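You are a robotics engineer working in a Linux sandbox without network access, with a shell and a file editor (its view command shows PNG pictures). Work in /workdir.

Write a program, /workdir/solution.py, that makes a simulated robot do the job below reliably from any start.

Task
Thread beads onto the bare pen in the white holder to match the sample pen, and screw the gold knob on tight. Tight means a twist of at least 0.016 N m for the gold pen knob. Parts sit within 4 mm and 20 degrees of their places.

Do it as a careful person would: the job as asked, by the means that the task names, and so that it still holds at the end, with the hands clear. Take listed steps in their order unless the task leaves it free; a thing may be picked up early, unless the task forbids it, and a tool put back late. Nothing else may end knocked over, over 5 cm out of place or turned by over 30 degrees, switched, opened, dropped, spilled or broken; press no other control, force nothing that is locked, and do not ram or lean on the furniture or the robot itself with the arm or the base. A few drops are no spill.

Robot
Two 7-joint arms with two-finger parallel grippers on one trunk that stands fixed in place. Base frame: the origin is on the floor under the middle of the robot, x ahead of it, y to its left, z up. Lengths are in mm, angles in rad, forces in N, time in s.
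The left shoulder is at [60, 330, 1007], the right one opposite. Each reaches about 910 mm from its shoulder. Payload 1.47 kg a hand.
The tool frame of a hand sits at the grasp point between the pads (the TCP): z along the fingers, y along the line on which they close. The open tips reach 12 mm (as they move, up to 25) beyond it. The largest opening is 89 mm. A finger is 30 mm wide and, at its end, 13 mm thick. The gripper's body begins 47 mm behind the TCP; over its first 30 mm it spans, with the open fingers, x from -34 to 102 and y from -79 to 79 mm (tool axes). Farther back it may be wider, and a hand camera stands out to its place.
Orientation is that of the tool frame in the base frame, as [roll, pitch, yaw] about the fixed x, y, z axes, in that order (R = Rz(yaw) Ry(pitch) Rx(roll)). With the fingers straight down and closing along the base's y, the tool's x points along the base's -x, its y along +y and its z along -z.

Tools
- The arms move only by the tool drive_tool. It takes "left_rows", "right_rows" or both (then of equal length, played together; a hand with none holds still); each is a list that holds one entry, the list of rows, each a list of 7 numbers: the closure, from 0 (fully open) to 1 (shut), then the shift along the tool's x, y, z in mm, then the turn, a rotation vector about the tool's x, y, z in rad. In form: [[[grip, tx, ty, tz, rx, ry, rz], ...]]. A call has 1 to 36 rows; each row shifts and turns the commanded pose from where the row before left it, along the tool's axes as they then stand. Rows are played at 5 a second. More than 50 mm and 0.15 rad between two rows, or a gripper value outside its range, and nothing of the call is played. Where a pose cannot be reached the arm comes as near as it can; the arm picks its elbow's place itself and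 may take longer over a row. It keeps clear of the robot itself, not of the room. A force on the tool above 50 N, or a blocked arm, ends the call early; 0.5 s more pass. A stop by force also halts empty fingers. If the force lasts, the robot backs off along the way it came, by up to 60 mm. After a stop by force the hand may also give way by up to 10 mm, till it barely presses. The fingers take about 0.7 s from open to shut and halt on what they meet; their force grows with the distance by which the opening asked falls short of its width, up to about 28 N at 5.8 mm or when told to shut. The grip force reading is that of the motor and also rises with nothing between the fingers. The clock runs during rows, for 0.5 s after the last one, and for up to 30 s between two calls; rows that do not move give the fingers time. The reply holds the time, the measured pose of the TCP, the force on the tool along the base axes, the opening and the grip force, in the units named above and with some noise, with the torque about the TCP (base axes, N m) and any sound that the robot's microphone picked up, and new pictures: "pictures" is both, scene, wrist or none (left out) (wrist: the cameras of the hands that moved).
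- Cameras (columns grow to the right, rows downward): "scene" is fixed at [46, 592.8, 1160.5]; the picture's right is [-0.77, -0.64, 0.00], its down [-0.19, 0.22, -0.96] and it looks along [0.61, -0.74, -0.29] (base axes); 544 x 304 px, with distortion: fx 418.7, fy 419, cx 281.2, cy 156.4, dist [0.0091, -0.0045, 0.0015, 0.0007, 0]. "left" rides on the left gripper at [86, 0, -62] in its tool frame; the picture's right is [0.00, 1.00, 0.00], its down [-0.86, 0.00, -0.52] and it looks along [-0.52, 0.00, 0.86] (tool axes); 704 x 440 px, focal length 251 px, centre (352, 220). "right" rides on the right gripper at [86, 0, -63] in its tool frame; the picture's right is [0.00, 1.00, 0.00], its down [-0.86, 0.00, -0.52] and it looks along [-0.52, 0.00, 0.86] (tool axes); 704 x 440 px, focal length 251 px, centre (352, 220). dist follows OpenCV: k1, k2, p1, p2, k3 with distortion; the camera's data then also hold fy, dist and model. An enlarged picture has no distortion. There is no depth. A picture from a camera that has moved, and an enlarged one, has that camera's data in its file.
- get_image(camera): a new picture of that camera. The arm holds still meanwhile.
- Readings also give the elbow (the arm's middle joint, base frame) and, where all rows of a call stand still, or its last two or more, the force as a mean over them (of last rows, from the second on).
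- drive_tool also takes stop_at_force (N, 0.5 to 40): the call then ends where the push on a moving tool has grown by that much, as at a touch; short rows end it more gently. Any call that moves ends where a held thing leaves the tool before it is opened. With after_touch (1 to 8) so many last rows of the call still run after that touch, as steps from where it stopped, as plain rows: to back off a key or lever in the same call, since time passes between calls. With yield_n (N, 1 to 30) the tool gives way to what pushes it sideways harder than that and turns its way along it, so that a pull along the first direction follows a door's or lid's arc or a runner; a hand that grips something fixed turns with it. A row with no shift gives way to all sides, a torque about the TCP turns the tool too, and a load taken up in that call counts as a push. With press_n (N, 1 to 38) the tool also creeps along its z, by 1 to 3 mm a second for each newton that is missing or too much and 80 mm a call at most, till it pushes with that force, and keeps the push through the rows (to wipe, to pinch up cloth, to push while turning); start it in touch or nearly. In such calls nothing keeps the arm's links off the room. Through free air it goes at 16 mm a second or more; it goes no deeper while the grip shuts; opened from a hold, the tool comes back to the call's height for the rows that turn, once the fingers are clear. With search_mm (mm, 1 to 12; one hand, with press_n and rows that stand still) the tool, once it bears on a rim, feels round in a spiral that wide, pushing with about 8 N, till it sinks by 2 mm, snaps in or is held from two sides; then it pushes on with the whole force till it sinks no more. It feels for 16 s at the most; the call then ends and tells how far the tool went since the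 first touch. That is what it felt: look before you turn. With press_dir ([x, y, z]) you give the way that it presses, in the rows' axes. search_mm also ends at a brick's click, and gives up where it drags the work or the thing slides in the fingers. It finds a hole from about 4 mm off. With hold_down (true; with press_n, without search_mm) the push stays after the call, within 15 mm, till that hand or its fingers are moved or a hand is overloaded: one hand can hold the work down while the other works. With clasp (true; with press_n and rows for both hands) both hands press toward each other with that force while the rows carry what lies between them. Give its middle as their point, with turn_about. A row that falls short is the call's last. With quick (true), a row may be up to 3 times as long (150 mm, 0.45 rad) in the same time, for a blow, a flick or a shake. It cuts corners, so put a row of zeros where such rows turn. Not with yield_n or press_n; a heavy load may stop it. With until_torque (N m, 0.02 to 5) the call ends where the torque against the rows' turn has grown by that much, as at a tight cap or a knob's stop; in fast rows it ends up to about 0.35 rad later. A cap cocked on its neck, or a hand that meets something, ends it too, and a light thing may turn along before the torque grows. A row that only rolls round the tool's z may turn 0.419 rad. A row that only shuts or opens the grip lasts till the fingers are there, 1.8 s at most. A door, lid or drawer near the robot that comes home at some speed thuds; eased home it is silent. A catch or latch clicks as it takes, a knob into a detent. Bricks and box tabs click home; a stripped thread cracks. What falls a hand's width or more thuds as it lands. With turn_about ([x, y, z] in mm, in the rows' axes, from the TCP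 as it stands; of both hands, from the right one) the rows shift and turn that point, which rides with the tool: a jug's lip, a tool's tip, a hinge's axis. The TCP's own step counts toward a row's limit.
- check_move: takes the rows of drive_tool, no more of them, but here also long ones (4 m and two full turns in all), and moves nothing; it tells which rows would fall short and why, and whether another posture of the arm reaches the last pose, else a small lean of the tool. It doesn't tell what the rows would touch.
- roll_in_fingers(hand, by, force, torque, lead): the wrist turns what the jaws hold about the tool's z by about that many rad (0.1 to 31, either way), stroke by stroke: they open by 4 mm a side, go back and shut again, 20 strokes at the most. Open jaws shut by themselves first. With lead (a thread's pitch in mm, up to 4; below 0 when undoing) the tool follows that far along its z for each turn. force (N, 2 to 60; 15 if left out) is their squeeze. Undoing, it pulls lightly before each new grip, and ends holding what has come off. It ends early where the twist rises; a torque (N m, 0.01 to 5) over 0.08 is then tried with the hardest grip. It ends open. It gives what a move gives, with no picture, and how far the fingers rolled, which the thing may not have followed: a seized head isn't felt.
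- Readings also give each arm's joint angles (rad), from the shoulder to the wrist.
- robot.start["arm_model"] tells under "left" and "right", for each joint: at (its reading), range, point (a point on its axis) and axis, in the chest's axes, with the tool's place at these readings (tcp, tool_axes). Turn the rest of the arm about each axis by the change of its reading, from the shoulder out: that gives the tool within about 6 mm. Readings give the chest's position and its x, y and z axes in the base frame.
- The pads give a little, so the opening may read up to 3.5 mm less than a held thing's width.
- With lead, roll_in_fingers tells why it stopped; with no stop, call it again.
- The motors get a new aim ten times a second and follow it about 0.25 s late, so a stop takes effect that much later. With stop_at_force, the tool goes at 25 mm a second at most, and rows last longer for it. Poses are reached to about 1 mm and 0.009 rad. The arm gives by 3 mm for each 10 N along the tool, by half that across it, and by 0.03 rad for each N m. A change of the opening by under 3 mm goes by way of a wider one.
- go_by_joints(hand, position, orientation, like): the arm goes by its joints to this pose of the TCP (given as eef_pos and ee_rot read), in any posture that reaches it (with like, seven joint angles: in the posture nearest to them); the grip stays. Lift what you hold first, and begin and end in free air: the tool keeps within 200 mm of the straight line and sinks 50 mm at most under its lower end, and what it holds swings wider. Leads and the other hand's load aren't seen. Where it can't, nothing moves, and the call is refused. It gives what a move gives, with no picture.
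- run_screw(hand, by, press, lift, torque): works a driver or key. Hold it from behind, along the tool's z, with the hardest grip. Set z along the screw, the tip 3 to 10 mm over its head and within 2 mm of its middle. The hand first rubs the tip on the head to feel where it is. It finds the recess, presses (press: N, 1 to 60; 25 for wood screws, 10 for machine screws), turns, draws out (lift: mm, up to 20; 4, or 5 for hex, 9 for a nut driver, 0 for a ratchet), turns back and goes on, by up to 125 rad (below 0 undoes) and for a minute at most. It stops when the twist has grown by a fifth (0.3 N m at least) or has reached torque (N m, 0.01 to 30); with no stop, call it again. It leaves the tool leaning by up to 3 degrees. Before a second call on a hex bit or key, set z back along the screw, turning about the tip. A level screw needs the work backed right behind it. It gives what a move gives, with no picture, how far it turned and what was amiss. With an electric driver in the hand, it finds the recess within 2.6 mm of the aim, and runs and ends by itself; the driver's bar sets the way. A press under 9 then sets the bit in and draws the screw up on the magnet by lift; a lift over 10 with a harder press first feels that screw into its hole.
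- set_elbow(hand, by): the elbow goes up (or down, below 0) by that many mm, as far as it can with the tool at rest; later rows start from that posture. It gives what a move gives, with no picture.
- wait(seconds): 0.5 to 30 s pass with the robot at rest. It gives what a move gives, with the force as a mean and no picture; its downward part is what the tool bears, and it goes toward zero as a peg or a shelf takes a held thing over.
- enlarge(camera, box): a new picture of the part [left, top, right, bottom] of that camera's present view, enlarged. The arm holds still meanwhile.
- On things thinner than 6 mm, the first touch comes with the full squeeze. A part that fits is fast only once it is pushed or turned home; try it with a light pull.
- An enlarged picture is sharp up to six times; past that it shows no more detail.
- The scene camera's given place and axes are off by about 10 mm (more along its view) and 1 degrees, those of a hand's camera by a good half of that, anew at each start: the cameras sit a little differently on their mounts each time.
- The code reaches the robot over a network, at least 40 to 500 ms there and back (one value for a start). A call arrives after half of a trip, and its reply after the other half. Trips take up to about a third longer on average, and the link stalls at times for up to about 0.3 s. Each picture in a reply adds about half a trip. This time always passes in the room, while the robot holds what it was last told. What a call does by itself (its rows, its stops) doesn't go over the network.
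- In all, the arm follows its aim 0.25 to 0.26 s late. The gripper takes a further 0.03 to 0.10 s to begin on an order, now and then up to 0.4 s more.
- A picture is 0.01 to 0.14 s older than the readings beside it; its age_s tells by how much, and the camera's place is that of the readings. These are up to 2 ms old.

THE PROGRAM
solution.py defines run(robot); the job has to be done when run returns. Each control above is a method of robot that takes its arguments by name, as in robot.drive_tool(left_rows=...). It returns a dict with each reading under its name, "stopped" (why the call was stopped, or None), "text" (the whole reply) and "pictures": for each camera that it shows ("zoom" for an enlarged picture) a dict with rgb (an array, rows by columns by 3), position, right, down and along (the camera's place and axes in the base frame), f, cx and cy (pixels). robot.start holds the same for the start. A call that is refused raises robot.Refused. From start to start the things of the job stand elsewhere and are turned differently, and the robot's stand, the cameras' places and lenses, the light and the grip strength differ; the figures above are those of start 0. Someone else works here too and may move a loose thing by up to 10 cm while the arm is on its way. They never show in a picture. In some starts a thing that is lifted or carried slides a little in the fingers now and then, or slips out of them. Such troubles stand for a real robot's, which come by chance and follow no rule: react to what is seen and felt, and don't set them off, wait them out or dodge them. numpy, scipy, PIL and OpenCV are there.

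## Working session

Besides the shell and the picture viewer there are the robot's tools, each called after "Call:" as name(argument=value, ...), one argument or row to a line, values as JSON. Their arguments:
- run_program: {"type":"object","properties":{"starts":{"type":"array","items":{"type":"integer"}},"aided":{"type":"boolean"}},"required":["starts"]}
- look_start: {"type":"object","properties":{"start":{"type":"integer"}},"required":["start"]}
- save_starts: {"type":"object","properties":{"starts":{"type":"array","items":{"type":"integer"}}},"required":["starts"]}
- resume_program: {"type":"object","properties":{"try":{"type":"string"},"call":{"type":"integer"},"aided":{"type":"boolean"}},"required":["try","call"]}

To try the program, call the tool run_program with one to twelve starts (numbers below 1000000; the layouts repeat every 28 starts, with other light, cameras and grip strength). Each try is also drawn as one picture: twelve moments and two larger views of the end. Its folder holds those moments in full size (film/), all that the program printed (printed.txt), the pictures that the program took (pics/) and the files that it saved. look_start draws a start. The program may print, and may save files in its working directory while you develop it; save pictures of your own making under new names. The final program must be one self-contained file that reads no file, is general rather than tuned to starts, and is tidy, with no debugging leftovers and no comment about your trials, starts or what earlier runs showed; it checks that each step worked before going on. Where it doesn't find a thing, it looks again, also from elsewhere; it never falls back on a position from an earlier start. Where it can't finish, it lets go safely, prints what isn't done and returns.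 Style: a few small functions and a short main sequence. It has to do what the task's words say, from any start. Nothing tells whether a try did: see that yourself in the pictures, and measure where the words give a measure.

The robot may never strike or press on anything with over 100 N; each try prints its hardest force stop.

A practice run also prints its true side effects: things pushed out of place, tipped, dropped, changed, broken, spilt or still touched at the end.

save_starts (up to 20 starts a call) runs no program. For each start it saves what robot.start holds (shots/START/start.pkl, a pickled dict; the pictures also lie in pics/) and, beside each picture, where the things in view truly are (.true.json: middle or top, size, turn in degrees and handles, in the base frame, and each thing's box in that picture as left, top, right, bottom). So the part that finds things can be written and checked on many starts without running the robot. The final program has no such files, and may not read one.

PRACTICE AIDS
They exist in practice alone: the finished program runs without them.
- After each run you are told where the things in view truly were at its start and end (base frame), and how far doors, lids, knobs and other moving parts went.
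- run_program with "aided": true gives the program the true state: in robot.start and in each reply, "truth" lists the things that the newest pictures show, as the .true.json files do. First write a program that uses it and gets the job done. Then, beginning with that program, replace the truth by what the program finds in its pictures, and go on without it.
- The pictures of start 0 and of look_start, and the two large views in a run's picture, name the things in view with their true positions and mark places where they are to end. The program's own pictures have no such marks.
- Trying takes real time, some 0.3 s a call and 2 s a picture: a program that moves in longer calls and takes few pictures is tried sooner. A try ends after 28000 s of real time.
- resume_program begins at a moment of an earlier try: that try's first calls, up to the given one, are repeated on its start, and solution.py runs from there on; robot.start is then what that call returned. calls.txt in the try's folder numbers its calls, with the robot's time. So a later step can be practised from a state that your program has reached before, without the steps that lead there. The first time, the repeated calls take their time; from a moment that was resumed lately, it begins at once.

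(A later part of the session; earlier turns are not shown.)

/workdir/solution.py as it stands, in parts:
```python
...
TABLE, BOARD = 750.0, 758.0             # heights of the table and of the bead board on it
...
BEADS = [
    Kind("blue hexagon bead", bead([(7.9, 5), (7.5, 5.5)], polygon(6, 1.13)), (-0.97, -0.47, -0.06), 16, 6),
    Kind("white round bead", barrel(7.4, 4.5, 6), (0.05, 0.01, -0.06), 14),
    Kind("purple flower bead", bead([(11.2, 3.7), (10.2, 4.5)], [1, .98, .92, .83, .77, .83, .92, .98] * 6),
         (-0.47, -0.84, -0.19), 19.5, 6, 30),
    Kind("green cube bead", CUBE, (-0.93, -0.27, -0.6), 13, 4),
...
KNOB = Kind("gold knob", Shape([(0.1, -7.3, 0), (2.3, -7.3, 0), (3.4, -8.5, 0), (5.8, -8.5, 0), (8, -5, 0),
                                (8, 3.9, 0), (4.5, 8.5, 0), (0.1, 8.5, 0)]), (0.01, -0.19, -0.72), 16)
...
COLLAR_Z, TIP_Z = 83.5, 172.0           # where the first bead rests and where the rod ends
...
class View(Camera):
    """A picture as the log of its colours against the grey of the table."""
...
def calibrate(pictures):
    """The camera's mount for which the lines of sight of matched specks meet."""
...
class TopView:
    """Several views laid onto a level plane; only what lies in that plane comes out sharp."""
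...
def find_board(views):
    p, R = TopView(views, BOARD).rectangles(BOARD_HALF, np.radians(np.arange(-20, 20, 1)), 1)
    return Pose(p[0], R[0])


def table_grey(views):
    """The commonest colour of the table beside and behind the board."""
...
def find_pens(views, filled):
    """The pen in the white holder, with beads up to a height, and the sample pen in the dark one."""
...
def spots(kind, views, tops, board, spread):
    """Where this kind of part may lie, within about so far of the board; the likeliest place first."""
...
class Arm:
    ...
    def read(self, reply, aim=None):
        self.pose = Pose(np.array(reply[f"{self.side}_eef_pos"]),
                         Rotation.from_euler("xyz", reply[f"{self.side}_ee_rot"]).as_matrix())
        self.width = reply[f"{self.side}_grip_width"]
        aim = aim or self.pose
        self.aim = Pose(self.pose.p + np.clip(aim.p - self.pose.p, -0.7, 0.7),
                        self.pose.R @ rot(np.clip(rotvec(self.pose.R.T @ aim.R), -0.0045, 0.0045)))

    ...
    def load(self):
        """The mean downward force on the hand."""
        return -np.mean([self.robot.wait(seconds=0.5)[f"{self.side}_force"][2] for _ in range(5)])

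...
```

```bash
cd /workdir; sed -n 700,1010p solution.py
```

```text
        while self.stretch(pose.p, pose.R) > FARTHEST - 18:
            pose = pose.shifted(10 * unit((self.shoulder - pose.p) * (1 - UP)))
        return pose

    def way_up(self, pose):
        """The pose lifted over the pens, and a higher one from which the arm may swing by its joints."""
        low, high = (Pose(self.lifted(pose.p, pose.R, level), pose.R) for level in (CLEAR, CLEAR + 45))
        return low, self.drawn_in(high)

    def swing(self, goal):
        """Rise, swing over the pens by the joints (or, with a part, in a line) and come down. False if it fails."""
        self.move(*self.way_up(self.aim))
        low, high = self.way_up(goal)
        outward, roll = self.bearings(high.p, high.R)
        orientation = Rotation.from_matrix(high.R).as_euler("xyz").tolist()
        posture = [float(-self.sign * outward), 0, 0, 1.5, 0, 0.8, float(self.sign * roll)]
        try:
            self.robot.go_by_joints(hand=self.side, position=high.p.tolist(), orientation=orientation, like=posture)
            self.read(self.robot.wait(seconds=0.5), high)
        except self.robot.Refused:
            if not (self.taken_at and abs(roll - self.bearings(self.aim.p, self.aim.R)[1]) < 2.5 and self.move(high)):
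                return False
        return length(high.p - goal.p) < 1 or self.move(low, goal)

    def park(self):
        return length(self.pose.p - self.rest.p) < 10 or self.swing(self.rest)

    def travel(self, goal):
        """Swing to the goal with the other arm out of the way; by way of the rest pose if need be."""
        return self.other.park() and (self.swing(goal) or self.park() and self.swing(goal))

    # -- seeing

    def picture(self, box):
        return self.robot.enlarge(camera=self.side, box=[int(edge) for edge in box])["pictures"]["zoom"]

    def zoom(self, point, factor=6):
        """An enlarged view round a point."""
        first = self.robot.start["pictures"][self.side]
        pixel = Camera(first, self.mount).pixels((self.first_pose @ self.pose.inverse() @ Pose(point)).p)
        size = np.array(first["rgb"].shape[1::-1])
        corner = np.clip(pixel - size / factor / 2, 0, size - size / factor).round()
        return View(self.picture(np.r_[corner, corner + (size / factor).round()]), self.mount, self.grey)


# ---------------------------------------------------------------- the desk and where the hands go on it

# Hand poses (x, y, z, heading, tilt) from which the left camera sees the table; the right one's are mirrored.
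SURVEY = [(500, 220, 1060, -10, 35), (620, 340, 1050, -75, 42), (680, 170, 1040, -60, 20),
          (560, 40, 1050, 15, 22), (470, 60, 1050, -25, 45)]
PLAY = 12       # the fingers come down this much wider than a part
SNUG = 6        # and this much where room is short
WIDE = 50       # their opening between two strokes on the knob
TILTS = [-90, -20, -10, *range(0, 56, 5), 65, 75, 90]   # of a hand against a hole (degrees)
SIDES = [-12.4, -11, -8, -4, 0, 4, 8, 11, 12.4]         # of a part from the pads' middle
DRAG = 55       # how far a part that no hand can grip is drawn
DETOUR = 16     # the effort at which it pays to set a part aside and take it anew


def stack_top(beads):
    return COLLAR_Z + sum(kind.shape.height for kind in beads)


class Desk:
    """The two arms and what is known of the things on the desk."""

    def __init__(self, robot):
        self.arms = left, right = Arm(robot, "left"), Arm(robot, "right")
        left.other, right.other = right, left
        self.threaded, self.spots = [], {}
        self.board = self.pen = self.sample = None

    def overviews(self, wider):
        """Views of the table, each time from slightly other places. The first ones calibrate the cameras."""
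        views = []
        for arm in self.arms:
            pictures = []
            for x, y, z, heading, tilt in SURVEY:
                aside = 0 if arm.mount is None else wider + rng.uniform(-25, 25)
                if arm.travel(Pose(np.array([x, arm.sign * (y + aside), z]), lean(arm.sign * heading, tilt))):
                    pictures.append(arm.picture([100, 0, 604, 315]))
            if len(pictures) < 3:
                raise GiveUp(f"the {arm.side} hand cannot look over the table")
            if arm.mount is None:
                arm.mount = calibrate(pictures)
                arm.grey = table_grey([View(picture, arm.mount) for picture in pictures])
            views += [View(picture, arm.mount, arm.grey) for picture in pictures]
        return views

    def survey(self, kinds=(), pens=False, wider=0):
        """Look for these kinds of parts afresh; if asked, also for the board and the pens, or farther to the sides."""
        views = self.overviews(wider)
        if pens:
            self.board = find_board(views)
            self.pen, self.sample = find_pens(views, stack_top(self.threaded))
        tops = [TopView(views, support + 7, wider) for support in (TABLE, BOARD) if kinds]
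        self.spots.update({kind: spots(kind, views, tops, self.board, 220 + wider) for kind in kinds})

    def obstacles(self, but=None):
        parts = [[*places[0], kind.shape.radius + 1] for kind, places in self.spots.items() if kind is not but]
        return np.vstack([pen_balls(self.pen, stack_top(self.threaded)), pen_balls(self.sample), *parts])

    def hidden(self, point, eyes):
        """For each eye: whether a pen stands between it and the point."""
        offs = np.array([pen.at(z) - point for pen in (self.pen, self.sample) for z in range(30, 190, 10)])
        offs = offs[length(offs[:, :2]) > 40]
        return length(np.cross(unit(eyes - point)[:, None], offs)).min(1) < 20

    def views_of(self, point, slant, tilt, factor):
        """Views of a point from above, slanting by so many degrees; each is taken from another side."""
        headings = np.arange(-120, 121, 30)
        R = lean(headings, tilt)
        away = rot(np.radians(headings)[:, None] * UP) @ [-np.tan(np.radians(slant)), 0, 1]
        eyes = point + away * (1020 + (R[0] @ EYE)[2] - point[2])
        p = eyes - R @ EYE
        costs = np.array([arm.effort(p, R, self.obstacles(), OPEN) + 9 * self.hidden(point, eyes)
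                          + length(arm.pose.p - point) / 200 for arm in self.arms])
        for which, i in zip(*np.unravel_index(np.argsort(costs, None), costs.shape)):
            arm = self.arms[which]
            if np.isfinite(costs[which, i]) and arm.travel(Pose(p[i], R[i])):
                yield arm.zoom(point, factor)


def round_rod(pen, held, height):
    """Hand poses in steps of 10 degrees round a pen that bring a held part onto its axis at this height."""
    R = pen.R @ rot(np.radians(np.arange(0, 360, 10))[:, None] * UP) @ held.R.T
    return pen.at(height) - R @ held.p, R


def rod_efforts(desk, arm, held):
    """How hard it is to thread a held part from each side. The camera has to see it from above."""
    p, R = round_rod(desk.pen, held, TIP_Z - 15)
    in_sight = held.axis[2] < -0.15 and held.axis[0] > -0.45 and abs(held.axis[1]) < 0.3
    return arm.effort(p, R, pen_balls(desk.sample), 34) + (0 if in_sight else np.inf)


def in_hand(tilt):
    """A part's pose in a hand that leans by so much against its hole, with the TCP on the hole's axis."""
    R = lean(0, tilt).T
    return Pose(-R[:, 2] * 11 / max(abs(R[0, 2]), 11 / 19), R)


def underside(kind, part):
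    return part.p[2] + (kind.shape.points @ part.R[2]).min()


def grasps(kind, part, board):
    """Hand poses on a part with the pads just clear of the ground.

    Gives p, R, the tilt against the hole, the margin for error and whether the pads close on corners."""
    across = kind.first + 90 + np.arange(0, 360, 30 if kind.grips == 6 else 360 / kind.grips)
    heading, flip, tilt, side = grid(across, [0] if kind is KNOB else [0, 180], TILTS, SIDES).T
    R = part.R @ lean(heading, tilt + flip)
    if abs(kind.shape.height - kind.width) < 2.5:   # it can be fetched from any side, to be set down and taken anew
        turn, slope, offset = grid(range(0, 360, 10), [0, 15, 30, 45, 55], SIDES).T
        R = np.r_[R, lean(np.angle(part.axis @ [1, 1j, 0], deg=True) + turn, slope)]
        tilt, side = np.r_[tilt, 0 * turn + 90], np.r_[side, offset]
    keep = (R[:, 2, 2] < -0.55) & (abs(R[:, 2, 1]) < 0.5)
    R, tilt, side = R[keep], tilt[keep], side[keep]
    p = part.p - side[:, None] * R[..., 0] - 18 * R[..., 2]
    tips = box_points(hand_boxes(kind.width + PLAY)[:2], 9) @ R.transpose(0, 2, 1)
    for _ in range(2):
        points = p[:, None] + tips
        ground = np.maximum(np.where(off_board(board, points) > 1.5, TABLE, BOARD), underside(kind, part))
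        p = p + R[..., 2] * (np.maximum(ground + 1 - points[..., 2], 0).max(1) / R[:, 2, 2])[:, None]
    points = p[:, None] + tips
    from_edge = np.where(points[..., 2] < BOARD, off_board(board, points), np.inf).min(1)
    hold = np.min([25 - ((part.p - p) * R[..., 2]).sum(1), 15 - abs(side), from_edge + 1.5], 0)
    return p, R, tilt, hold, np.ptp(kind.shape.points @ part.R.T @ R[..., 1].T, axis=0) > kind.width + 1.5


def cheapest(arms, costs, p, R):
    """The arm and the pose with the least cost, or None. There is a row of costs for each arm."""
    which, i = np.unravel_index(np.argmin(costs), np.shape(costs))
    return (arms[which], Pose(p[i], R[i])) if np.isfinite(np.min(costs)) else None


def plan_grasp(desk, kind, part, failed, stay=None):
    """The arm and hand pose that suit both taking the part and threading it, or None.

    Grasps like the failed ones are shunned, and those near the present pose of the arm `stay` are liked."""
    p, R, tilt, hold, corners = grasps(kind, part, desk.board)
    costs = 2 * np.maximum(6 - hold, 0) ** 1.3 + abs(tilt - 10) / 15 + 5 * abs(R[:, 2, 1]) + 7 * corners
    costs = np.where(hold > np.where(corners | (kind.grips == 36), 2.5, 0.5), costs, np.inf)
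    costs += 6 * desk.hidden(part.p, p + R @ EYE + PEEK * UP) + abs(((part.p - p) * R[..., 0]).sum(1)) / 8
    costs += sum(4 * (R[..., 1] @ grasp.R[:, 1]) ** 10 + 6 * (length(p - grasp.p) < 2.5) for grasp in failed)
    totals = []
    for arm in desk.arms:
        at_rod = np.array([min(rod_efforts(desk, arm, in_hand(angle)).min(), DETOUR) for angle in TILTS])
        total = costs + at_rod[np.searchsorted(TILTS, tilt)]
        if stay:
            total += 4 * (angle_between(R, stay.pose.R) if arm is stay else 2)
        usable = np.isfinite(total)
        total[usable] += np.minimum(*[arm.effort(p[usable], R[usable], desk.obstacles(but=kind), kind.width + play)
                                      + PLAY - play for play in (PLAY, SNUG)])
        totals.append(total)
    return cheapest(desk.arms, totals, p, R) if len(p) else None


def crowding(desk, kind, places, axes=UP):
    """How poor these places are for a part: near things or the board's edge, or far or facing away from the arm."""
    balls = desk.obstacles(but=kind)
    gaps = length(places[:, None, :2] - balls[:, :2]) - balls[:, 3]
    from_edge = abs((abs((places - desk.board.p) @ desk.board.R)[:, :2] - BOARD_HALF).max(1))
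    home = min((arm.shoulder for arm in desk.arms), key=lambda point: length(point - desk.pen.p)) - places
    far = np.min([length(arm.shoulder - places) for arm in desk.arms], 0)
    return (15 * np.exp(-gaps / np.where(balls[:, 2] > BOARD + 15, 50, 20)).max(1) + 10 * np.exp(-from_edge / 15)
            + length(home) / 40 + np.maximum(far - 720, 0) / 5 - 8 * (axes * unit(home)).sum(-1))


def plan_set_down(desk, arm, kind, held):
    """The hand pose that sets a held part down on a free spot of the board, lying as it did."""
    part = arm.taken_at @ held
    x, y, turn = grid(range(-70, 71, 20), range(-140, 141, 20), np.radians(range(-150, 181, 30))).T
    places = desk.board.p + np.c_[x, y, 0 * x + part.p[2] - underside(kind, part)] @ desk.board.R.T
    R = rot(turn[:, None] * UP) @ arm.taken_at.R
    p = places - R @ held.p
    costs = arm.effort(p, R, desk.obstacles(but=kind), kind.width + PLAY) + crowding(desk, kind, places, R @ held.axis)
    return cheapest([arm], [costs], p, R)


def plan_drag(desk, kind, part):
    """How to draw a part into the open with one finger of the open hand, set beside it or pressed on its top.

    Gives the arm, its first pose, the way and how far (mm) to press down, or None."""
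    points = part.p + kind.shape.points @ part.R.T
    ground, top = points[:, 2].min(), points[points[:, 2] > points[:, 2].max() - 1].mean(0)
    heading, tilt, side, turn = grid(range(0, 360, 5), range(0, 56, 5), [-1, 1], range(-45, 360, 45)).T
    R, beside = lean(heading, tilt), turn < 0
    inward = side[:, None] * R[..., 1]
    way = (rot(np.radians(np.maximum(turn, 0))[:, None] * UP) @ inward[..., None])[..., 0]
    flank = np.r_[part.p[:2], ground + 1] - 4 * np.cross(R[..., 1], UP) - (kind.shape.radius + 3) * inward
    p = np.where(beside[:, None], flank, top - 3 * UP + 3 * inward) + OPEN / 2 * inward - R @ [-15, 0, 12]
    tips = p[:, None] + box_points(hand_boxes(OPEN)[:1], 5) @ R.transpose(0, 2, 1)
    swept = np.hstack([tips, tips + DRAG * way[:, None]])
    low = np.where(swept[..., 2] < BOARD + 0.5, off_board(desk.board, swept), np.inf).min(1) < 2
    climbs = (ground < BOARD - 1) & (off_board(desk.board, part.p + (DRAG + 10) * way) < 5)
    costs = sum(crowding(desk, kind, part.p + k * way) for k in (DRAG / 3, DRAG)) / 2 + 25 * ~beside
    totals = np.tile(np.where(low | climbs, np.inf, costs), (2, 1))
    for (arm, total), k in product(zip(desk.arms, totals), (0, DRAG / 2, DRAG)):
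        ok = np.isfinite(total)
        total[ok] += arm.effort(p[ok] + k * way[ok], R[ok], desk.obstacles(but=kind), OPEN) / 2
    plan, i = cheapest(desk.arms, totals, p, R), totals.min(0).argmin()
    return plan and (*plan, way[i], 0 if beside[i] else 1.5)


def plan_strokes(desk, knob):
    """The arm, its first pose on the knob and the angle (rad) through which it can turn the knob at a time."""
    options = []
    for arm, tilt in product(desk.arms, range(0, 61, 5)):
        p, R = round_rod(knob, in_hand(tilt), 0)
        effort = arm.effort(p, R, pen_balls(desk.sample), WIDE)
        for first, steps in product(range(36), range(2, 25)):
            cost = effort[first - np.arange(steps + 1)].max() + 150 / steps + tilt / 6
            options.append((cost, arm, Pose(p[first], R[first]), np.radians(10 * steps)))
    cost, *plan = min(options, key=lambda option: option[0])
    if not np.isfinite(cost):
        raise GiveUp("no hand can turn the knob")
    return plan


# ---------------------------------------------------------------- the job

GAP = 8                             # between a held part and the rod's tip before threading
NUDGES = [0, -1.4, 1.4, 2.8, -2.8]  # where the hole is tried, along the camera's heading
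PITCH, THREAD = 0.7, 4.2            # pitch and length of the knob's thread
TIGHT, GENTLE = 0.05, 0.03          # the torque (N m) that the knob is brought to, and the step (rad) near the end
PRESS = 3                           # how much deeper the hand aims while it turns the knob, to keep the holder down


def read_sample(desk):
    """The beads of the sample pen from the bottom up; they have to fill the rod."""
    for _ in range(2):
        for view in islice(desk.views_of(desk.sample.at(110), 45, 50, 2.5), 4):
            order = beads_on(desk.sample, view, TIP_Z - 12)
            if len(set(order)) == len(order) and 3 < TIP_Z - stack_top(order) < 12:
                return order
        desk.survey(pens=True)
    raise GiveUp("the sample pen could not be read")


def find(desk, kind):
    """A close view of a loose part and its pose in that view."""
    for count, strictness, wider in ((3, 1, 0), (7, 1, 0), (8, 1, 250), (10, 0.87, 0), (10, 0.87, 280), (12, 0.75, 0)):
        if count > 3:
            desk.survey([kind], wider=wider)
        for place in desk.spots[kind][:count]:
            for view in islice(desk.views_of(place, 25, 35, 6), 1):
                if pose := locate(kind, view, place, strictness):
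                    desk.spots[kind] = pose.p[None]
                    return view, pose
    raise GiveUp(f"the {kind.name} was not found")


def approach(desk, kind, failed):
    """Bring a hand over a part and look again. Gives the arm, the grasp and the part's pose, or None."""
    sightings = [find(desk, kind)]
    part = at_rest(kind, sightings, desk.board)
    plan = plan_grasp(desk, kind, part, failed)
    for _ in range(3):
        if not plan:
            return drag(desk, kind, part)
        arm, grasp = plan
        failed.append(grasp)
        arm.opening = kind.width + 30
        if not arm.travel(grasp.shifted(PEEK * UP)):
            return None
        view = arm.zoom(part.p)
        if not (pose := locate(kind, view, part.p, 0.7)):
            return None
        sightings.append((view, pose))
```

```bash
cd /workdir; sed -n 1010,1300p solution.py; cat t51.py
```

```text
        sightings.append((view, pose))
        part = at_rest(kind, sightings, desk.board)
        plan = plan_grasp(desk, kind, part, failed[:-1], stay=arm)
        if plan and plan[0] is arm and angle_between(plan[1].R, grasp.R) < 0.3:
            return *plan, part
    return None


def drag(desk, kind, part):
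    """Draw a part that no hand can grip out of its corner with one finger."""
    if not (plan := plan_drag(desk, kind, part)):
        return desk.survey([kind], pens=True)
    arm, start, way, press = plan
    arm.opening = OPEN
    if arm.travel(start.shifted(PEEK * UP)) and arm.land(start, 2.5 + 2 * press):
        arm.feel(arm.aim.shifted(-press * UP), way, range(0, DRAG, 3), force=4 + 2 * press)
        desk.spots[kind] = (part.p + max((arm.pose.p - start.p) @ way - 3, 0) * way)[None]
        arm.move(arm.aim.shifted(3 * UP - 4 * way * (not press)))


def grip(desk, arm, grasp, kind, part):
    """Come down on a part and grip it. Gives its pose in the hand, or None."""
    roomy = arm.room(grasp.p[None], grasp.R[None], desk.obstacles(but=kind), kind.width + PLAY)[0] > 0.45
    arm.opening = opening = kind.width + (PLAY if roomy else SNUG)
    if not arm.land(grasp):
        return None
    arm.set_width(kind.width - 5)
    if not arm.holds(kind):
        arm.set_width(max(opening, arm.width + SNUG))
        return None
    arm.taken_at = arm.aim
    held = arm.pose.inverse() @ part
    upside_down = kind is not KNOB and held.axis[2] > 0
    return Pose(held.p * [1, 0, 1], held.R @ rot([np.pi * upside_down, 0, 0]))


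def set_down(arm, pose):
    """Set what the hand holds down with the hand at this pose, or else by feel where it was taken."""
    if arm.taken_at and arm.width > arm.opening + 1.5:
        if arm.travel(pose.shifted(PEEK * UP)):
            arm.land(pose)
        else:
            arm.move(arm.way_up(arm.aim)[0], arm.way_up(Pose(arm.taken_at.p, arm.aim.R))[0])
            arm.feel(arm.aim, -UP, [arm.aim.p[2] - TABLE])
        arm.set_width(arm.width + PLAY)
    arm.taken_at = None


def pick(desk, kind, failed):
    """Take a part in a way that lets it be threaded. Gives the arm and the part's pose in its hand."""
    for _ in range(8):
        if not (over := approach(desk, kind, failed)):
            continue
        arm, grasp, part = over
        if not (held := grip(desk, arm, grasp, kind, part)):
            continue
        if np.isfinite(rod_efforts(desk, arm, held).min()):
            return arm, held
        _, spot = plan_set_down(desk, arm, kind, held) or (arm, grasp)
        set_down(arm, spot)
        desk.spots[kind] = (spot @ held).p[None]
        failed.clear()
    raise GiveUp(f"the {kind.name} could not be picked up")


def find_tip(desk, arm, kind, held):
    """Carry a part over the bare pen and set the pen's place by its tip. Gives a hand pose there, or None."""
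    for attempt in range(5):
        efforts = rod_efforts(desk, arm, held)
        if not np.isfinite(efforts.min()):
            break
        p, R = round_rod(desk.pen, held, TIP_Z + 25)
        i = np.argmin(efforts + 2 * attempt * rng.random(len(p)))
        over, aside = Pose(arm.lifted(p[i], R[i]), R[i]), R[i, :, 1]
        views = []
        for go, side in ((arm.travel, -50), (arm.move, 50)):
            if not (go(arm.drawn_in(over.shifted(side * aside + 35 * np.cross(aside, UP)))) and arm.holds(kind)):
                break
            views.append(arm.zoom(desk.pen.at(TIP_Z)))
        if not arm.holds(kind):
            return None
        if len(views) == 2 and (tip := rod_tip(views, desk.pen)) is not None:
            desk.pen = desk.pen.shifted(tip - desk.pen.at(TIP_Z))
            return over
        if len(views) == 2 and attempt % 2:
            desk.survey(pens=True)
    return None


def on_axis(hand, pen, held, height):
    """The pose nearest to that of the hand which has the held part upright on the pen's axis."""
    R = turn_onto(hand.R @ held.axis, pen.axis) @ hand.R
    return Pose(pen.at(height) - R @ held.p, R)


def line_ups(desk, kind):
    """Fetch a part and line it up over the rod, again and again until the caller is content.

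    Yields the arm and the hand pose at which the part's lower end is level with the tip."""
    level, failed = TIP_Z + kind.shape.height / 2, []
    for _ in range(6):
        arm, held = pick(desk, kind, failed)
        nudges = list(NUDGES)
        for _ in range(7):
            if not (nudges and (over := find_tip(desk, arm, kind, held))):
                break
            arm.move(over, on_axis(over, desk.pen, held, level + GAP))
            if not arm.holds(kind):
                break
            guess = arm.pose @ held
            seen = arm.pose.inverse() @ follow(kind, arm.zoom(guess.p, 5), guess)
            if seen.axis @ held.axis < 0.99:    # it has turned in the fingers
                held = seen
                continue
            start = on_axis(arm.aim, desk.pen, seen, level)
            start = start.shifted(nudges.pop(0) * np.cross(start.R[:, 1], desk.pen.axis))
            arm.move(start.shifted(5 * desk.pen.axis))
            if not arm.holds(kind):
                break
            yield arm, start
            if not arm.taken_at:
                break
            arm.move(start.shifted(GAP * desk.pen.axis), step=8)
        set_down(arm, arm.taken_at)
    raise GiveUp(f"the {kind.name} could not be put on the rod")


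def release(arm, kind, pen):
    """Let go of a part on the rod and draw the hand up along the pen."""
    arm.set_width(kind.width + PLAY)
    arm.taken_at = None
    arm.move(arm.aim.shifted(45 * pen.axis), step=23)


def carries(desk, kind):
    """Whether the bare pen shows this bead on top of those threaded before."""
    views = islice(desk.views_of(desk.pen.at(110), 45, 50, 2.5), 4)
    return any(kind in beads_on(desk.pen, view, stack_top(desk.threaded + [kind]))[-2:] for view in views)


def thread_bead(desk, kind):
    """Slide a bead onto the rod by feel, let it go and see that it is there."""
    depth = min(kind.shape.height + 15, TIP_Z - stack_top(desk.threaded) - 4)
    for arm, start in line_ups(desk, kind):
        arm.feel(start, -desk.pen.axis, np.r_[-3:5:1.2, np.linspace(7, depth, 6)], force=3.5)
        if (start.p - arm.pose.p) @ desk.pen.axis > 7 or not arm.holds(kind):
            release(arm, kind, desk.pen)
            if carries(desk, kind):
                break
    desk.threaded.append(kind)
    del desk.spots[kind]


def arc(knob, hand, angle, step, press=0.0):
    """The poses of a hand that turns clockwise about the knob's axis, down its thread and so much deeper."""
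    local = knob.inverse() @ hand
    return [knob @ Pose(-(press + PITCH * turn / (2 * np.pi)) * UP, rot(-turn * UP)) @ local
            for turn in np.linspace(0, angle, int(abs(angle) / step) + 2)]


def turn_between(before, after, axis, period=2 * np.pi):
    """How far something has turned clockwise about an axis."""
    return (rotvec(before.R @ after.R.T) @ axis + 0.4) % period - 0.4


def start_knob(desk):
    """Set the knob on the rod and turn it till a light pull no longer lifts it off."""
    for arm, start in line_ups(desk, KNOB):
        pen, own_load = desk.pen, arm.load()
        arm.feel(start, -pen.axis, np.r_[-3:10:0.7])
        arm.move(*arc(pen, arm.aim, 0.2, 0.05))
        seated = arm.aim
        caught = not arm.feel(seated, pen.axis, np.r_[0.6:6:0.6], force=3) or arm.load() > own_load + 1.5
        if caught and arm.holds(KNOB):
            arm.move(seated.shifted(0.7 * pen.axis))
            return release(arm, KNOB, pen)


def knob_grips(desk):
    """Take hold of the knob for one stroke after the other, each time where the pen is seen to stand.

    Yields the arm, the angle through which it can turn and the step (rad) at which it does so smoothly."""
    for _ in range(4):
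        knob = Pose(desk.pen.at(KNOB_Z), desk.pen.R)
        arm, first, sweep = plan_strokes(desk, knob)
        step = 0.3 / (1 + 3.5 * length(first.axis + knob.axis))
        grasp, last = knob.inverse() @ first, arc(knob, first, sweep, step)[-1]
        arm.opening = WIDE
        ready = arm.travel(last.shifted(22 * knob.axis)) and arm.feel(last, knob.axis, (4, 2, 0))
        while ready:
            views = [arm.zoom(desk.pen.at(110), 2)]
            arm.move(*arc(knob, first, turn_between(first, arm.aim, knob.axis), 2 * step)[::-1], quick=True)
            if not (pen := track(desk.pen, views + [arm.zoom(desk.pen.at(110), 2)])):
                break
            desk.pen, knob = pen, Pose(pen.at(KNOB_Z), turn_onto(knob.axis, pen.axis) @ knob.R)
            first = knob @ grasp
            arm.move(first)
            arm.set_width(KNOB.width - 7)
            if ready := arm.holds(KNOB):
                yield arm, sweep, step
            arm.set_width(WIDE)
            knob = Pose(desk.pen.at(KNOB_Z), knob.R)
            first = knob @ grasp
        desk.survey(pens=True)


def twist(arm, pen, angle, step, torque):
    """Turn the gripped knob clockwise. False if it stopped the hand with this torque."""
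    way = arc(pen, arm.aim, angle, step, PRESS)
    return arm.move(*way, way[-1].shifted(PRESS * pen.axis), quick=step > GENTLE, until_torque=torque)


def put_back(arm, pen, angle, step, shift):
    """Lift the pen a little by its tight knob and set it down shifted, and turned anticlockwise by this angle."""
    first = arm.aim
    arm.set_width(WIDE)
    arm.move(*arc(pen, first, angle, 2 * step), quick=True)
    arm.set_width(KNOB.width - 7)
    arm.feel(arm.aim, pen.axis, [11], force=10)
    arm.move(*arc(pen, first, angle, 0.05, -11)[::-1], first.shifted(11 * pen.axis + shift), step=4)
    arm.feel(first.shifted(shift), pen.axis, np.r_[10:-2:-1])
    twist(arm, pen.shifted(shift), 0.2, GENTLE, TIGHT)


def tighten_knob(desk, stood):
    """Turn the knob down its thread, then gently on until it keeps stopping the hand or taking the holder along.

    Past the thread's end a weak grip may slip instead. The holder is left about as it stood."""
    to_go, askew, stops = 2 * np.pi * THREAD / PITCH - 1.5, 0.0, 0
    before, turned, gentle, free = stood, 0.0, False, True
    for arm, sweep, step in islice(knob_grips(desk), 80):
        pen, hand = desk.pen, arm.aim
        along, shift = turn_between(before, pen, pen.axis, np.pi / 2), (stood.p - pen.p) * (1 - UP)
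        to_go, askew = to_go - max(turned - along, 0), askew + along
        stops = stops + 1 if gentle and (not free or along > 0.6 * turned) else stops * (to_go < -1.8)
        if stops >= (2 if turned - along < 0.1 or to_go < -2.2 else 4):
            if askew > 0.3 or length(shift) > 35:
                put_back(arm, pen, np.clip(askew + 0.1, 0, sweep), step, shift * (length(shift) > 25))
            return release(arm, KNOB, pen)
        if gentle := to_go < 0.2:
            free = twist(arm, pen, min(sweep, 0.3 if stops else 0.7), GENTLE, TIGHT)
        else:
            free = twist(arm, pen, min(sweep, to_go), step, 4 * TIGHT)
        before, turned = pen, turn_between(hand, arm.pose, pen.axis)
    raise GiveUp("the knob did not come tight")


def leave(desk):
    """Set down whatever a hand still holds and draw both hands clear."""
    for arm in desk.arms:
        set_down(arm, arm.taken_at)
        if arm.opening < KNOB.width:
            arm.set_width(KNOB.width + PLAY)
        arm.park()


def run(robot):
    desk = Desk(robot)
    left_to_do = "threading the beads and screwing the knob on"
    try:
        desk.survey(BEADS + [KNOB], pens=True)
        for kind in read_sample(desk):
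            thread_bead(desk, kind)
        left_to_do, stood = "screwing the knob on", desk.pen
        start_knob(desk)
        tighten_knob(desk, stood)
    except (GiveUp, robot.Refused) as reason:
        print(f"Not done: {left_to_do} ({reason}). Beads on the pen: {len(desk.threaded)}.")
    finally:
        leave(desk)
import glob, json, sys, numpy as np
from PIL import Image
src=''.join(open(f).read() for f in sorted(glob.glob('src/*.py')))
N=[]
exec(src); note=lambda *a: N.append(a)
d='runs/048_start245/pics/'
def pic(n):
    f=d+f'{n:03d}_zoom'; j=json.load(open(f+'.json')); j['rgb']=np.array(Image.open(f+'.png').convert('RGB')); return j
ns=sorted(int(f.split('/')[-1].split('_')[0]) for f in glob.glob(d+'*_zoom.png'))
cal={}
for side,k in (('l',ns[:5]),('r',ns[5:10])):
    ps=[pic(n) for n in k]; m=calibrate(ps); cal[side]=(m,table_grey([View(p,m) for p in ps]))
print(cal)
W=BEADS[1]
for n in ns:
    if not 90<n<860: continue
    p=pic(n)
    if p['f']<1400: continue
    h,w=p['rgb'].shape[:2]
    v=View(p,*cal['r']); r=v.rays(np.array([[w/2,h/2]]))[0]; place=v.eye+r*(759-v.eye[2])/r[2]
    side='r' if place[1]<60 else 'l'
    v=View(p,*cal[side]); r=v.rays(np.array([[w/2,h/2]]))[0]; place=v.eye+r*(759-v.eye[2])/r[2]
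    r=[locate(W,v,place,s) is not None for s in (1,)]; _,_,val,c,o=N[-1]; b=locate(BEADS[7],v,place,1) is not None; _,_,vb,cb,ob=N[-1]
    if o*c**1.5>1.55 or ob*cb**1.5>1.2: print(n,place.round(),"white",r,round(o*c**1.5,2),"black",b,round(vb,2),round(ob*cb**1.5,2))
```

View /workdir/runs/051_start262/film.png

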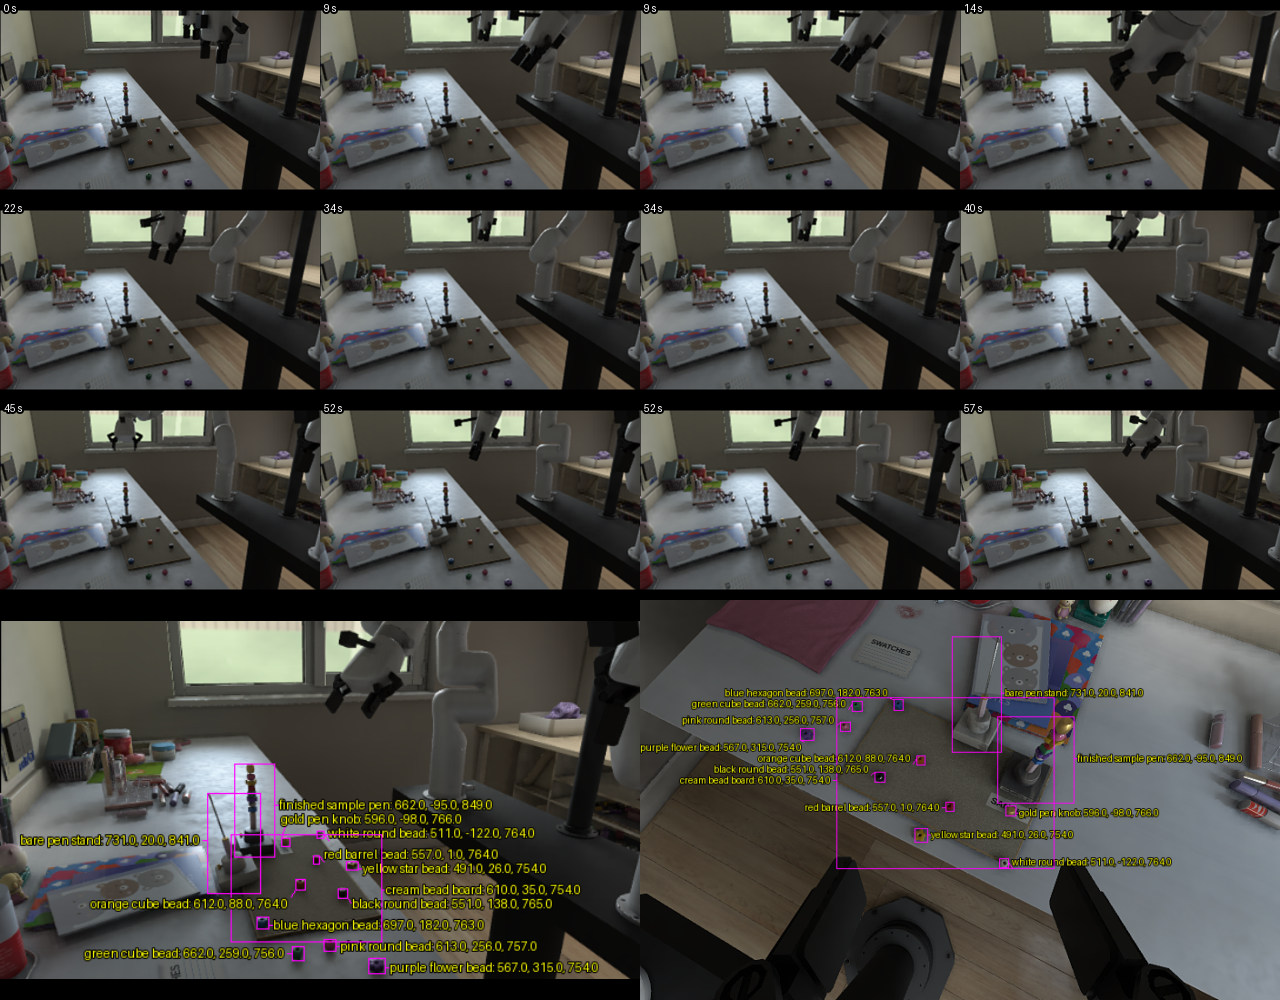

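```bash
cd /workdir; cat > t55.py <<'EOF'
import glob, json, sys, time, resource, numpy as np
from PIL import Image
exec(open(sys.argv[2] if len(sys.argv)>2 else 'solution.py').read())
d=sys.argv[1]+'/pics/'
def pic(n):
    f=d+f'{n:03d}_zoom'; j=json.load(open(f+'.json')); j['rgb']=np.array(Image.open(f+'.png').convert('RGB')); return j
ns=sorted(int(f.split('/')[-1].split('_')[0]) for f in glob.glob(d+'*_zoom.png'))
t0=time.time()
def T(s): print(f'{s:20s} {time.time()-t0:6.1f}s cpu {time.process_time():6.1f} maxrss {resource.getrusage(0).ru_maxrss/1024:.0f} MB', flush=True)
views=[]
T('start')
for side,k in (('l',ns[:5]),('r',ns[5:10])):
    ps=[pic(n) for n in k]; m=calibrate(ps); T('cal'); g=table_grey([View(p,m) for p in ps]); T('grey'); print(m.round(2),g, ps[0]['rgb'].shape)
    views+=[View(p,m,g) for p in ps]
board=find_board(views); T('board'); print(board.p)
pen,sample=find_pens(views,COLLAR_Z); T('pens'); print(pen.p,pen.axis,sample.p,sample.axis)
tops=[TopView(views,s+7,0) for s in (TABLE,BOARD)]; T('tops')
for kind in BEADS+[KNOB]:
    p=spots(kind,views,tops,board,220); T(kind.name); print(p[0].round(), len(p))
EOF
python3 t55.py runs/051_start262; free -m; nproc; dmesg 2>/dev/null | tail -20; cat /sys/fs/cgroup/memory.max /sys/fs/cgroup/memory.events /sys/fs/cgroup/memory.peak 2>/dev/null
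```

```text
start                   0.0s cpu    0.5 maxrss 86 MB
cal                     1.4s cpu    2.1 maxrss 370 MB
grey                    2.8s cpu    3.5 maxrss 370 MB
[ 8.    2.95  1.93  1.3  -0.36 -0.35] [4.758729  4.756735  4.7457857] (440, 704, 3)
cal                     3.9s cpu    4.9 maxrss 391 MB
grey                    5.3s cpu    6.2 maxrss 391 MB
[-1.06 -1.14  2.7   1.71  1.38 -3.  ] [4.8947735 4.9019566 4.898615 ] (440, 704, 3)
board                   6.6s cpu    7.6 maxrss 391 MB
[609.5  37.5 758. ]
pens                   11.9s cpu   17.4 maxrss 391 MB
[709.0075277   21.1205251  757.28262635] [ 0.24076485 -0.00336422  0.97057765] [660.31988985 -92.92210543 757.03673962] [ 0.00452609 -0.00934674  0.99994608]
               total        used        free      shared  buff/cache   available
Mem:            3987         383        3423          13         435        3604
Swap:              0           0           0
2Traceback (most recent call last):
  File "/workdir/t55.py", line 17, in <module>
    tops=[TopView(views,s+7,0) for s in (TABLE,BOARD)]; T('tops')
          ~~~~~~~^^^^^^^^^^^^^
  File "<string>", line 470, in __init__
TypeError: 'Pose' object is not callable
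```

```bash
cd /workdir; sed -i 's/pen,sample=/pen,smp=/; s/sample\.p,sample\.axis/smp.p,smp.axis/' t55.py; python3 t55.py runs/051_start262; ls -la --time-style=full-iso runs/051_start262 runs/051_start262/pics | head -50; for d in runs/051_*; do echo $d $(stat -c '%y' $d/calls.txt) $(wc -l < $d/calls.txt); done
```

```text
start                   0.0s cpu    0.4 maxrss 86 MB
cal                     1.5s cpu    2.2 maxrss 370 MB
grey                    3.0s cpu    3.7 maxrss 370 MB
[ 8.    2.95  1.93  1.3  -0.36 -0.35] [4.758729  4.756735  4.7457857] (440, 704, 3)
cal                     4.1s cpu    5.0 maxrss 391 MB
grey                    5.3s cpu    6.2 maxrss 391 MB
[-1.06 -1.14  2.7   1.71  1.38 -3.  ] [4.8947735 4.9019566 4.898615 ] (440, 704, 3)
board                   6.7s cpu    7.6 maxrss 391 MB
[609.5  37.5 758. ]
pens                   12.3s cpu   18.1 maxrss 391 MB
[709.0075277   21.1205251  757.28262635] [ 0.24076485 -0.00336422  0.97057765] [660.31988985 -92.92210543 757.03673962] [ 0.00452609 -0.00934674  0.99994608]
tops                   13.3s cpu   19.2 maxrss 391 MB
blue hexagon bead      13.8s cpu   20.1 maxrss 391 MB
[695. 183. 763.] 3
white round bead       14.9s cpu   22.2 maxrss 391 MB
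[ 509. -122.  762.] 30
purple flower bead     15.0s cpu   22.4 maxrss 391 MB
[565. 316. 755.] 1
green cube bead        15.1s cpu   22.7 maxrss 391 MB
[661. 262. 755.] 1
red barrel bead        15.3s cpu   22.9 maxrss 391 MB
[556.   2. 762.] 1
yellow star bead       15.4s cpu   23.1 maxrss 391 MB
[490.  26. 757.] 1
pink round bead        15.5s cpu   23.2 maxrss 391 MB
[611. 258. 757.] 1
black round bead       15.6s cpu   23.3 maxrss 391 MB
[550. 140. 763.] 1
orange cube bead       15.9s cpu   23.8 maxrss 391 MB
[611.  89. 763.] 5
gold knob              16.0s cpu   24.0 maxrss 391 MB
[594. -97. 765.] 1
runs/051_start262:
total 1336
drwxr-xr-x   4 agent agent    4096 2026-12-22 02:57:23.347615254 +0000 .
drwxr-xr-x 233 agent agent   12288 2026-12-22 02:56:16.111618274 +0000 ..
-rw-r--r--   1 agent agent     624 1970-01-01 00:00:00.000000000 +0000 calls.txt
drwxr-xr-x   2 agent agent    4096 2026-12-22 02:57:23.035615268 +0000 film
-rw-r--r--   1 agent agent 1270791 1970-01-01 00:00:00.000000000 +0000 film.png
drwxr-xr-x   2 agent agent    4096 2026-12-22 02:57:05.050554176 +0000 pics
-rw-r--r--   1 agent agent       0 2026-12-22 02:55:44.456919268 +0000 printed.txt
-rw-r--r--   1 agent agent   63627 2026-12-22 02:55:44.087727326 +0000 solution.py

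runs/051_start262/pics:
total 4980
drwxr-xr-x 2 agent agent   4096 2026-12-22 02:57:05.050554176 +0000 .
drwxr-xr-x 4 agent agent   4096 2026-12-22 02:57:23.347615254 +0000 ..
-rw-r--r-- 1 agent agent    193 1970-01-01 00:00:00.000000000 +0000 000_left.json
-rw-r--r-- 1 agent agent 387783 1970-01-01 00:00:00.000000000 +0000 000_left.png
-rw-r--r-- 1 agent agent    194 1970-01-01 00:00:00.000000000 +0000 000_right.json
-rw-r--r-- 1 agent agent 374303 1970-01-01 00:00:00.000000000 +0000 000_right.png
-rw-r--r-- 1 agent agent    274 1970-01-01 00:00:00.000000000 +0000 000_scene.json
-rw-r--r-- 1 agent agent 215664 1970-01-01 00:00:00.000000000 +0000 000_scene.png
-rw-r--r-- 1 agent agent    197 1970-01-01 00:00:00.000000000 +0000 006_zoom.json
-rw-r--r-- 1 agent agent 396880 1970-01-01 00:00:00.000000000 +0000 006_zoom.png
-rw-r--r-- 1 agent agent    199 1970-01-01 00:00:00.000000000 +0000 010_zoom.json
-rw-r--r-- 1 agent agent 415138 1970-01-01 00:00:00.000000000 +0000 010_zoom.png
-rw-r--r-- 1 agent agent    198 1970-01-01 00:00:00.000000000 +0000 013_zoom.json
-rw-r--r-- 1 agent agent 420254 1970-01-01 00:00:00.000000000 +0000 013_zoom.png
-rw-r--r-- 1 agent agent    200 1970-01-01 00:00:00.000000000 +0000 017_zoom.json
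-rw-r--r-- 1 agent agent 403610 1970-01-01 00:00:00.000000000 +0000 017_zoom.png
-rw-r--r-- 1 agent agent    199 1970-01-01 00:00:00.000000000 +0000 020_zoom.json
-rw-r--r-- 1 agent agent 430167 1970-01-01 00:00:00.000000000 +0000 020_zoom.png
-rw-r--r-- 1 agent agent    200 1970-01-01 00:00:00.000000000 +0000 027_zoom.json
-rw-r--r-- 1 agent agent 382226 1970-01-01 00:00:00.000000000 +0000 027_zoom.png
-rw-r--r-- 1 agent agent    199 1970-01-01 00:00:00.000000000 +0000 031_zoom.json
-rw-r--r-- 1 agent agent 392498 1970-01-01 00:00:00.000000000 +0000 031_zoom.png
-rw-r--r-- 1 agent agent    201 1970-01-01 00:00:00.000000000 +0000 034_zoom.json
-rw-r--r-- 1 agent agent 410076 1970-01-01 00:00:00.000000000 +0000 034_zoom.png
-rw-r--r-- 1 agent agent    199 1970-01-01 00:00:00.000000000 +0000 038_zoom.json
-rw-r--r-- 1 agent agent 377518 1970-01-01 00:00:00.000000000 +0000 038_zoom.png
-rw-r--r-- 1 agent agent    199 1970-01-01 00:00:00.000000000 +0000 041_zoom.json
-rw-r--r-- 1 agent agent 402412 1970-01-01 00:00:00.000000000 +0000 041_zoom.png
runs/051_start260 1970-01-01 00:00:00.000000000 +0000 447
runs/051_start261 1970-01-01 00:00:00.000000000 +0000 420
runs/051_start262 1970-01-01 00:00:00.000000000 +0000 34
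runs/051_start263 1970-01-01 00:00:00.000000000 +0000 458
runs/051_start264 1970-01-01 00:00:00.000000000 +0000 586
runs/051_start265 1970-01-01 00:00:00.000000000 +0000 445
runs/051_start266 1970-01-01 00:00:00.000000000 +0000 406
runs/051_start267 1970-01-01 00:00:00.000000000 +0000 400
runs/051_start269 1970-01-01 00:00:00.000000000 +0000 533
runs/051_start271 1970-01-01 00:00:00.000000000 +0000 607
runs/051_start272 1970-01-01 00:00:00.000000000 +0000 472
runs/051_start273 1970-01-01 00:00:00.000000000 +0000 547
```

```bash
cd /workdir; for d in runs/*_start*; do n=$(wc -l < $d/calls.txt 2>/dev/null); if [ "$n" = 17 ] || [ "$n" = 34 ]; then echo $d $n; fi; done; cat fin.sh mk.sh; grep -n "def matched_pixels" -A20 src/c_view.py
```

```text
runs/051_start262 34
cat src/*.py | grep -v "note(" > solution.py; python -m py_compile solution.py
cat src/*.py dev/debug.py $1 > solution.py; python -m py_compile solution.py
72:def matched_pixels(views):
73-    """For each pair of views, the pixels at which both show the same speck of the table."""
74-    sift, found = cv2.SIFT_create(1500, contrastThreshold=0.015), []
75-    plane = table_points(0.7, BOARD)
76-    for view in views:
77-        grey = sample(np.exp(view.light.mean(2)) - 6, view.pixels(plane))
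78-        keys, marks = sift.detectAndCompute(np.uint8(np.clip(grey, 0, 255)), None)
79-        found.append((plane[0, 0] + 0.7 * np.array([[k.pt[1], k.pt[0], 0] for k in keys]), marks))
80-    matches = []
81-    for (i, (p, a)), (j, (q, b)) in combinations(enumerate(found), 2):
82-        good = [(p[m.queryIdx], q[m.trainIdx]) for m, n in cv2.BFMatcher().knnMatch(a, b, k=2)
83-                if m.distance < 0.7 * n.distance and length(p[m.queryIdx] - q[m.trainIdx]) < 45]
84-        if good:
85-            good = rng.permutation(good)[:150]
86-            matches.append((i, j, views[i].pixels(good[:, 0]), views[j].pixels(good[:, 1])))
87-    return matches
88-
89-
90-def calibrate(pictures):
91-    """The camera's mount for which the lines of sight of matched specks meet."""
92-    matches = matched_pixels([View(picture) for picture in pictures])bash: runs/002_start1/calls.txt: No such file or directory
```

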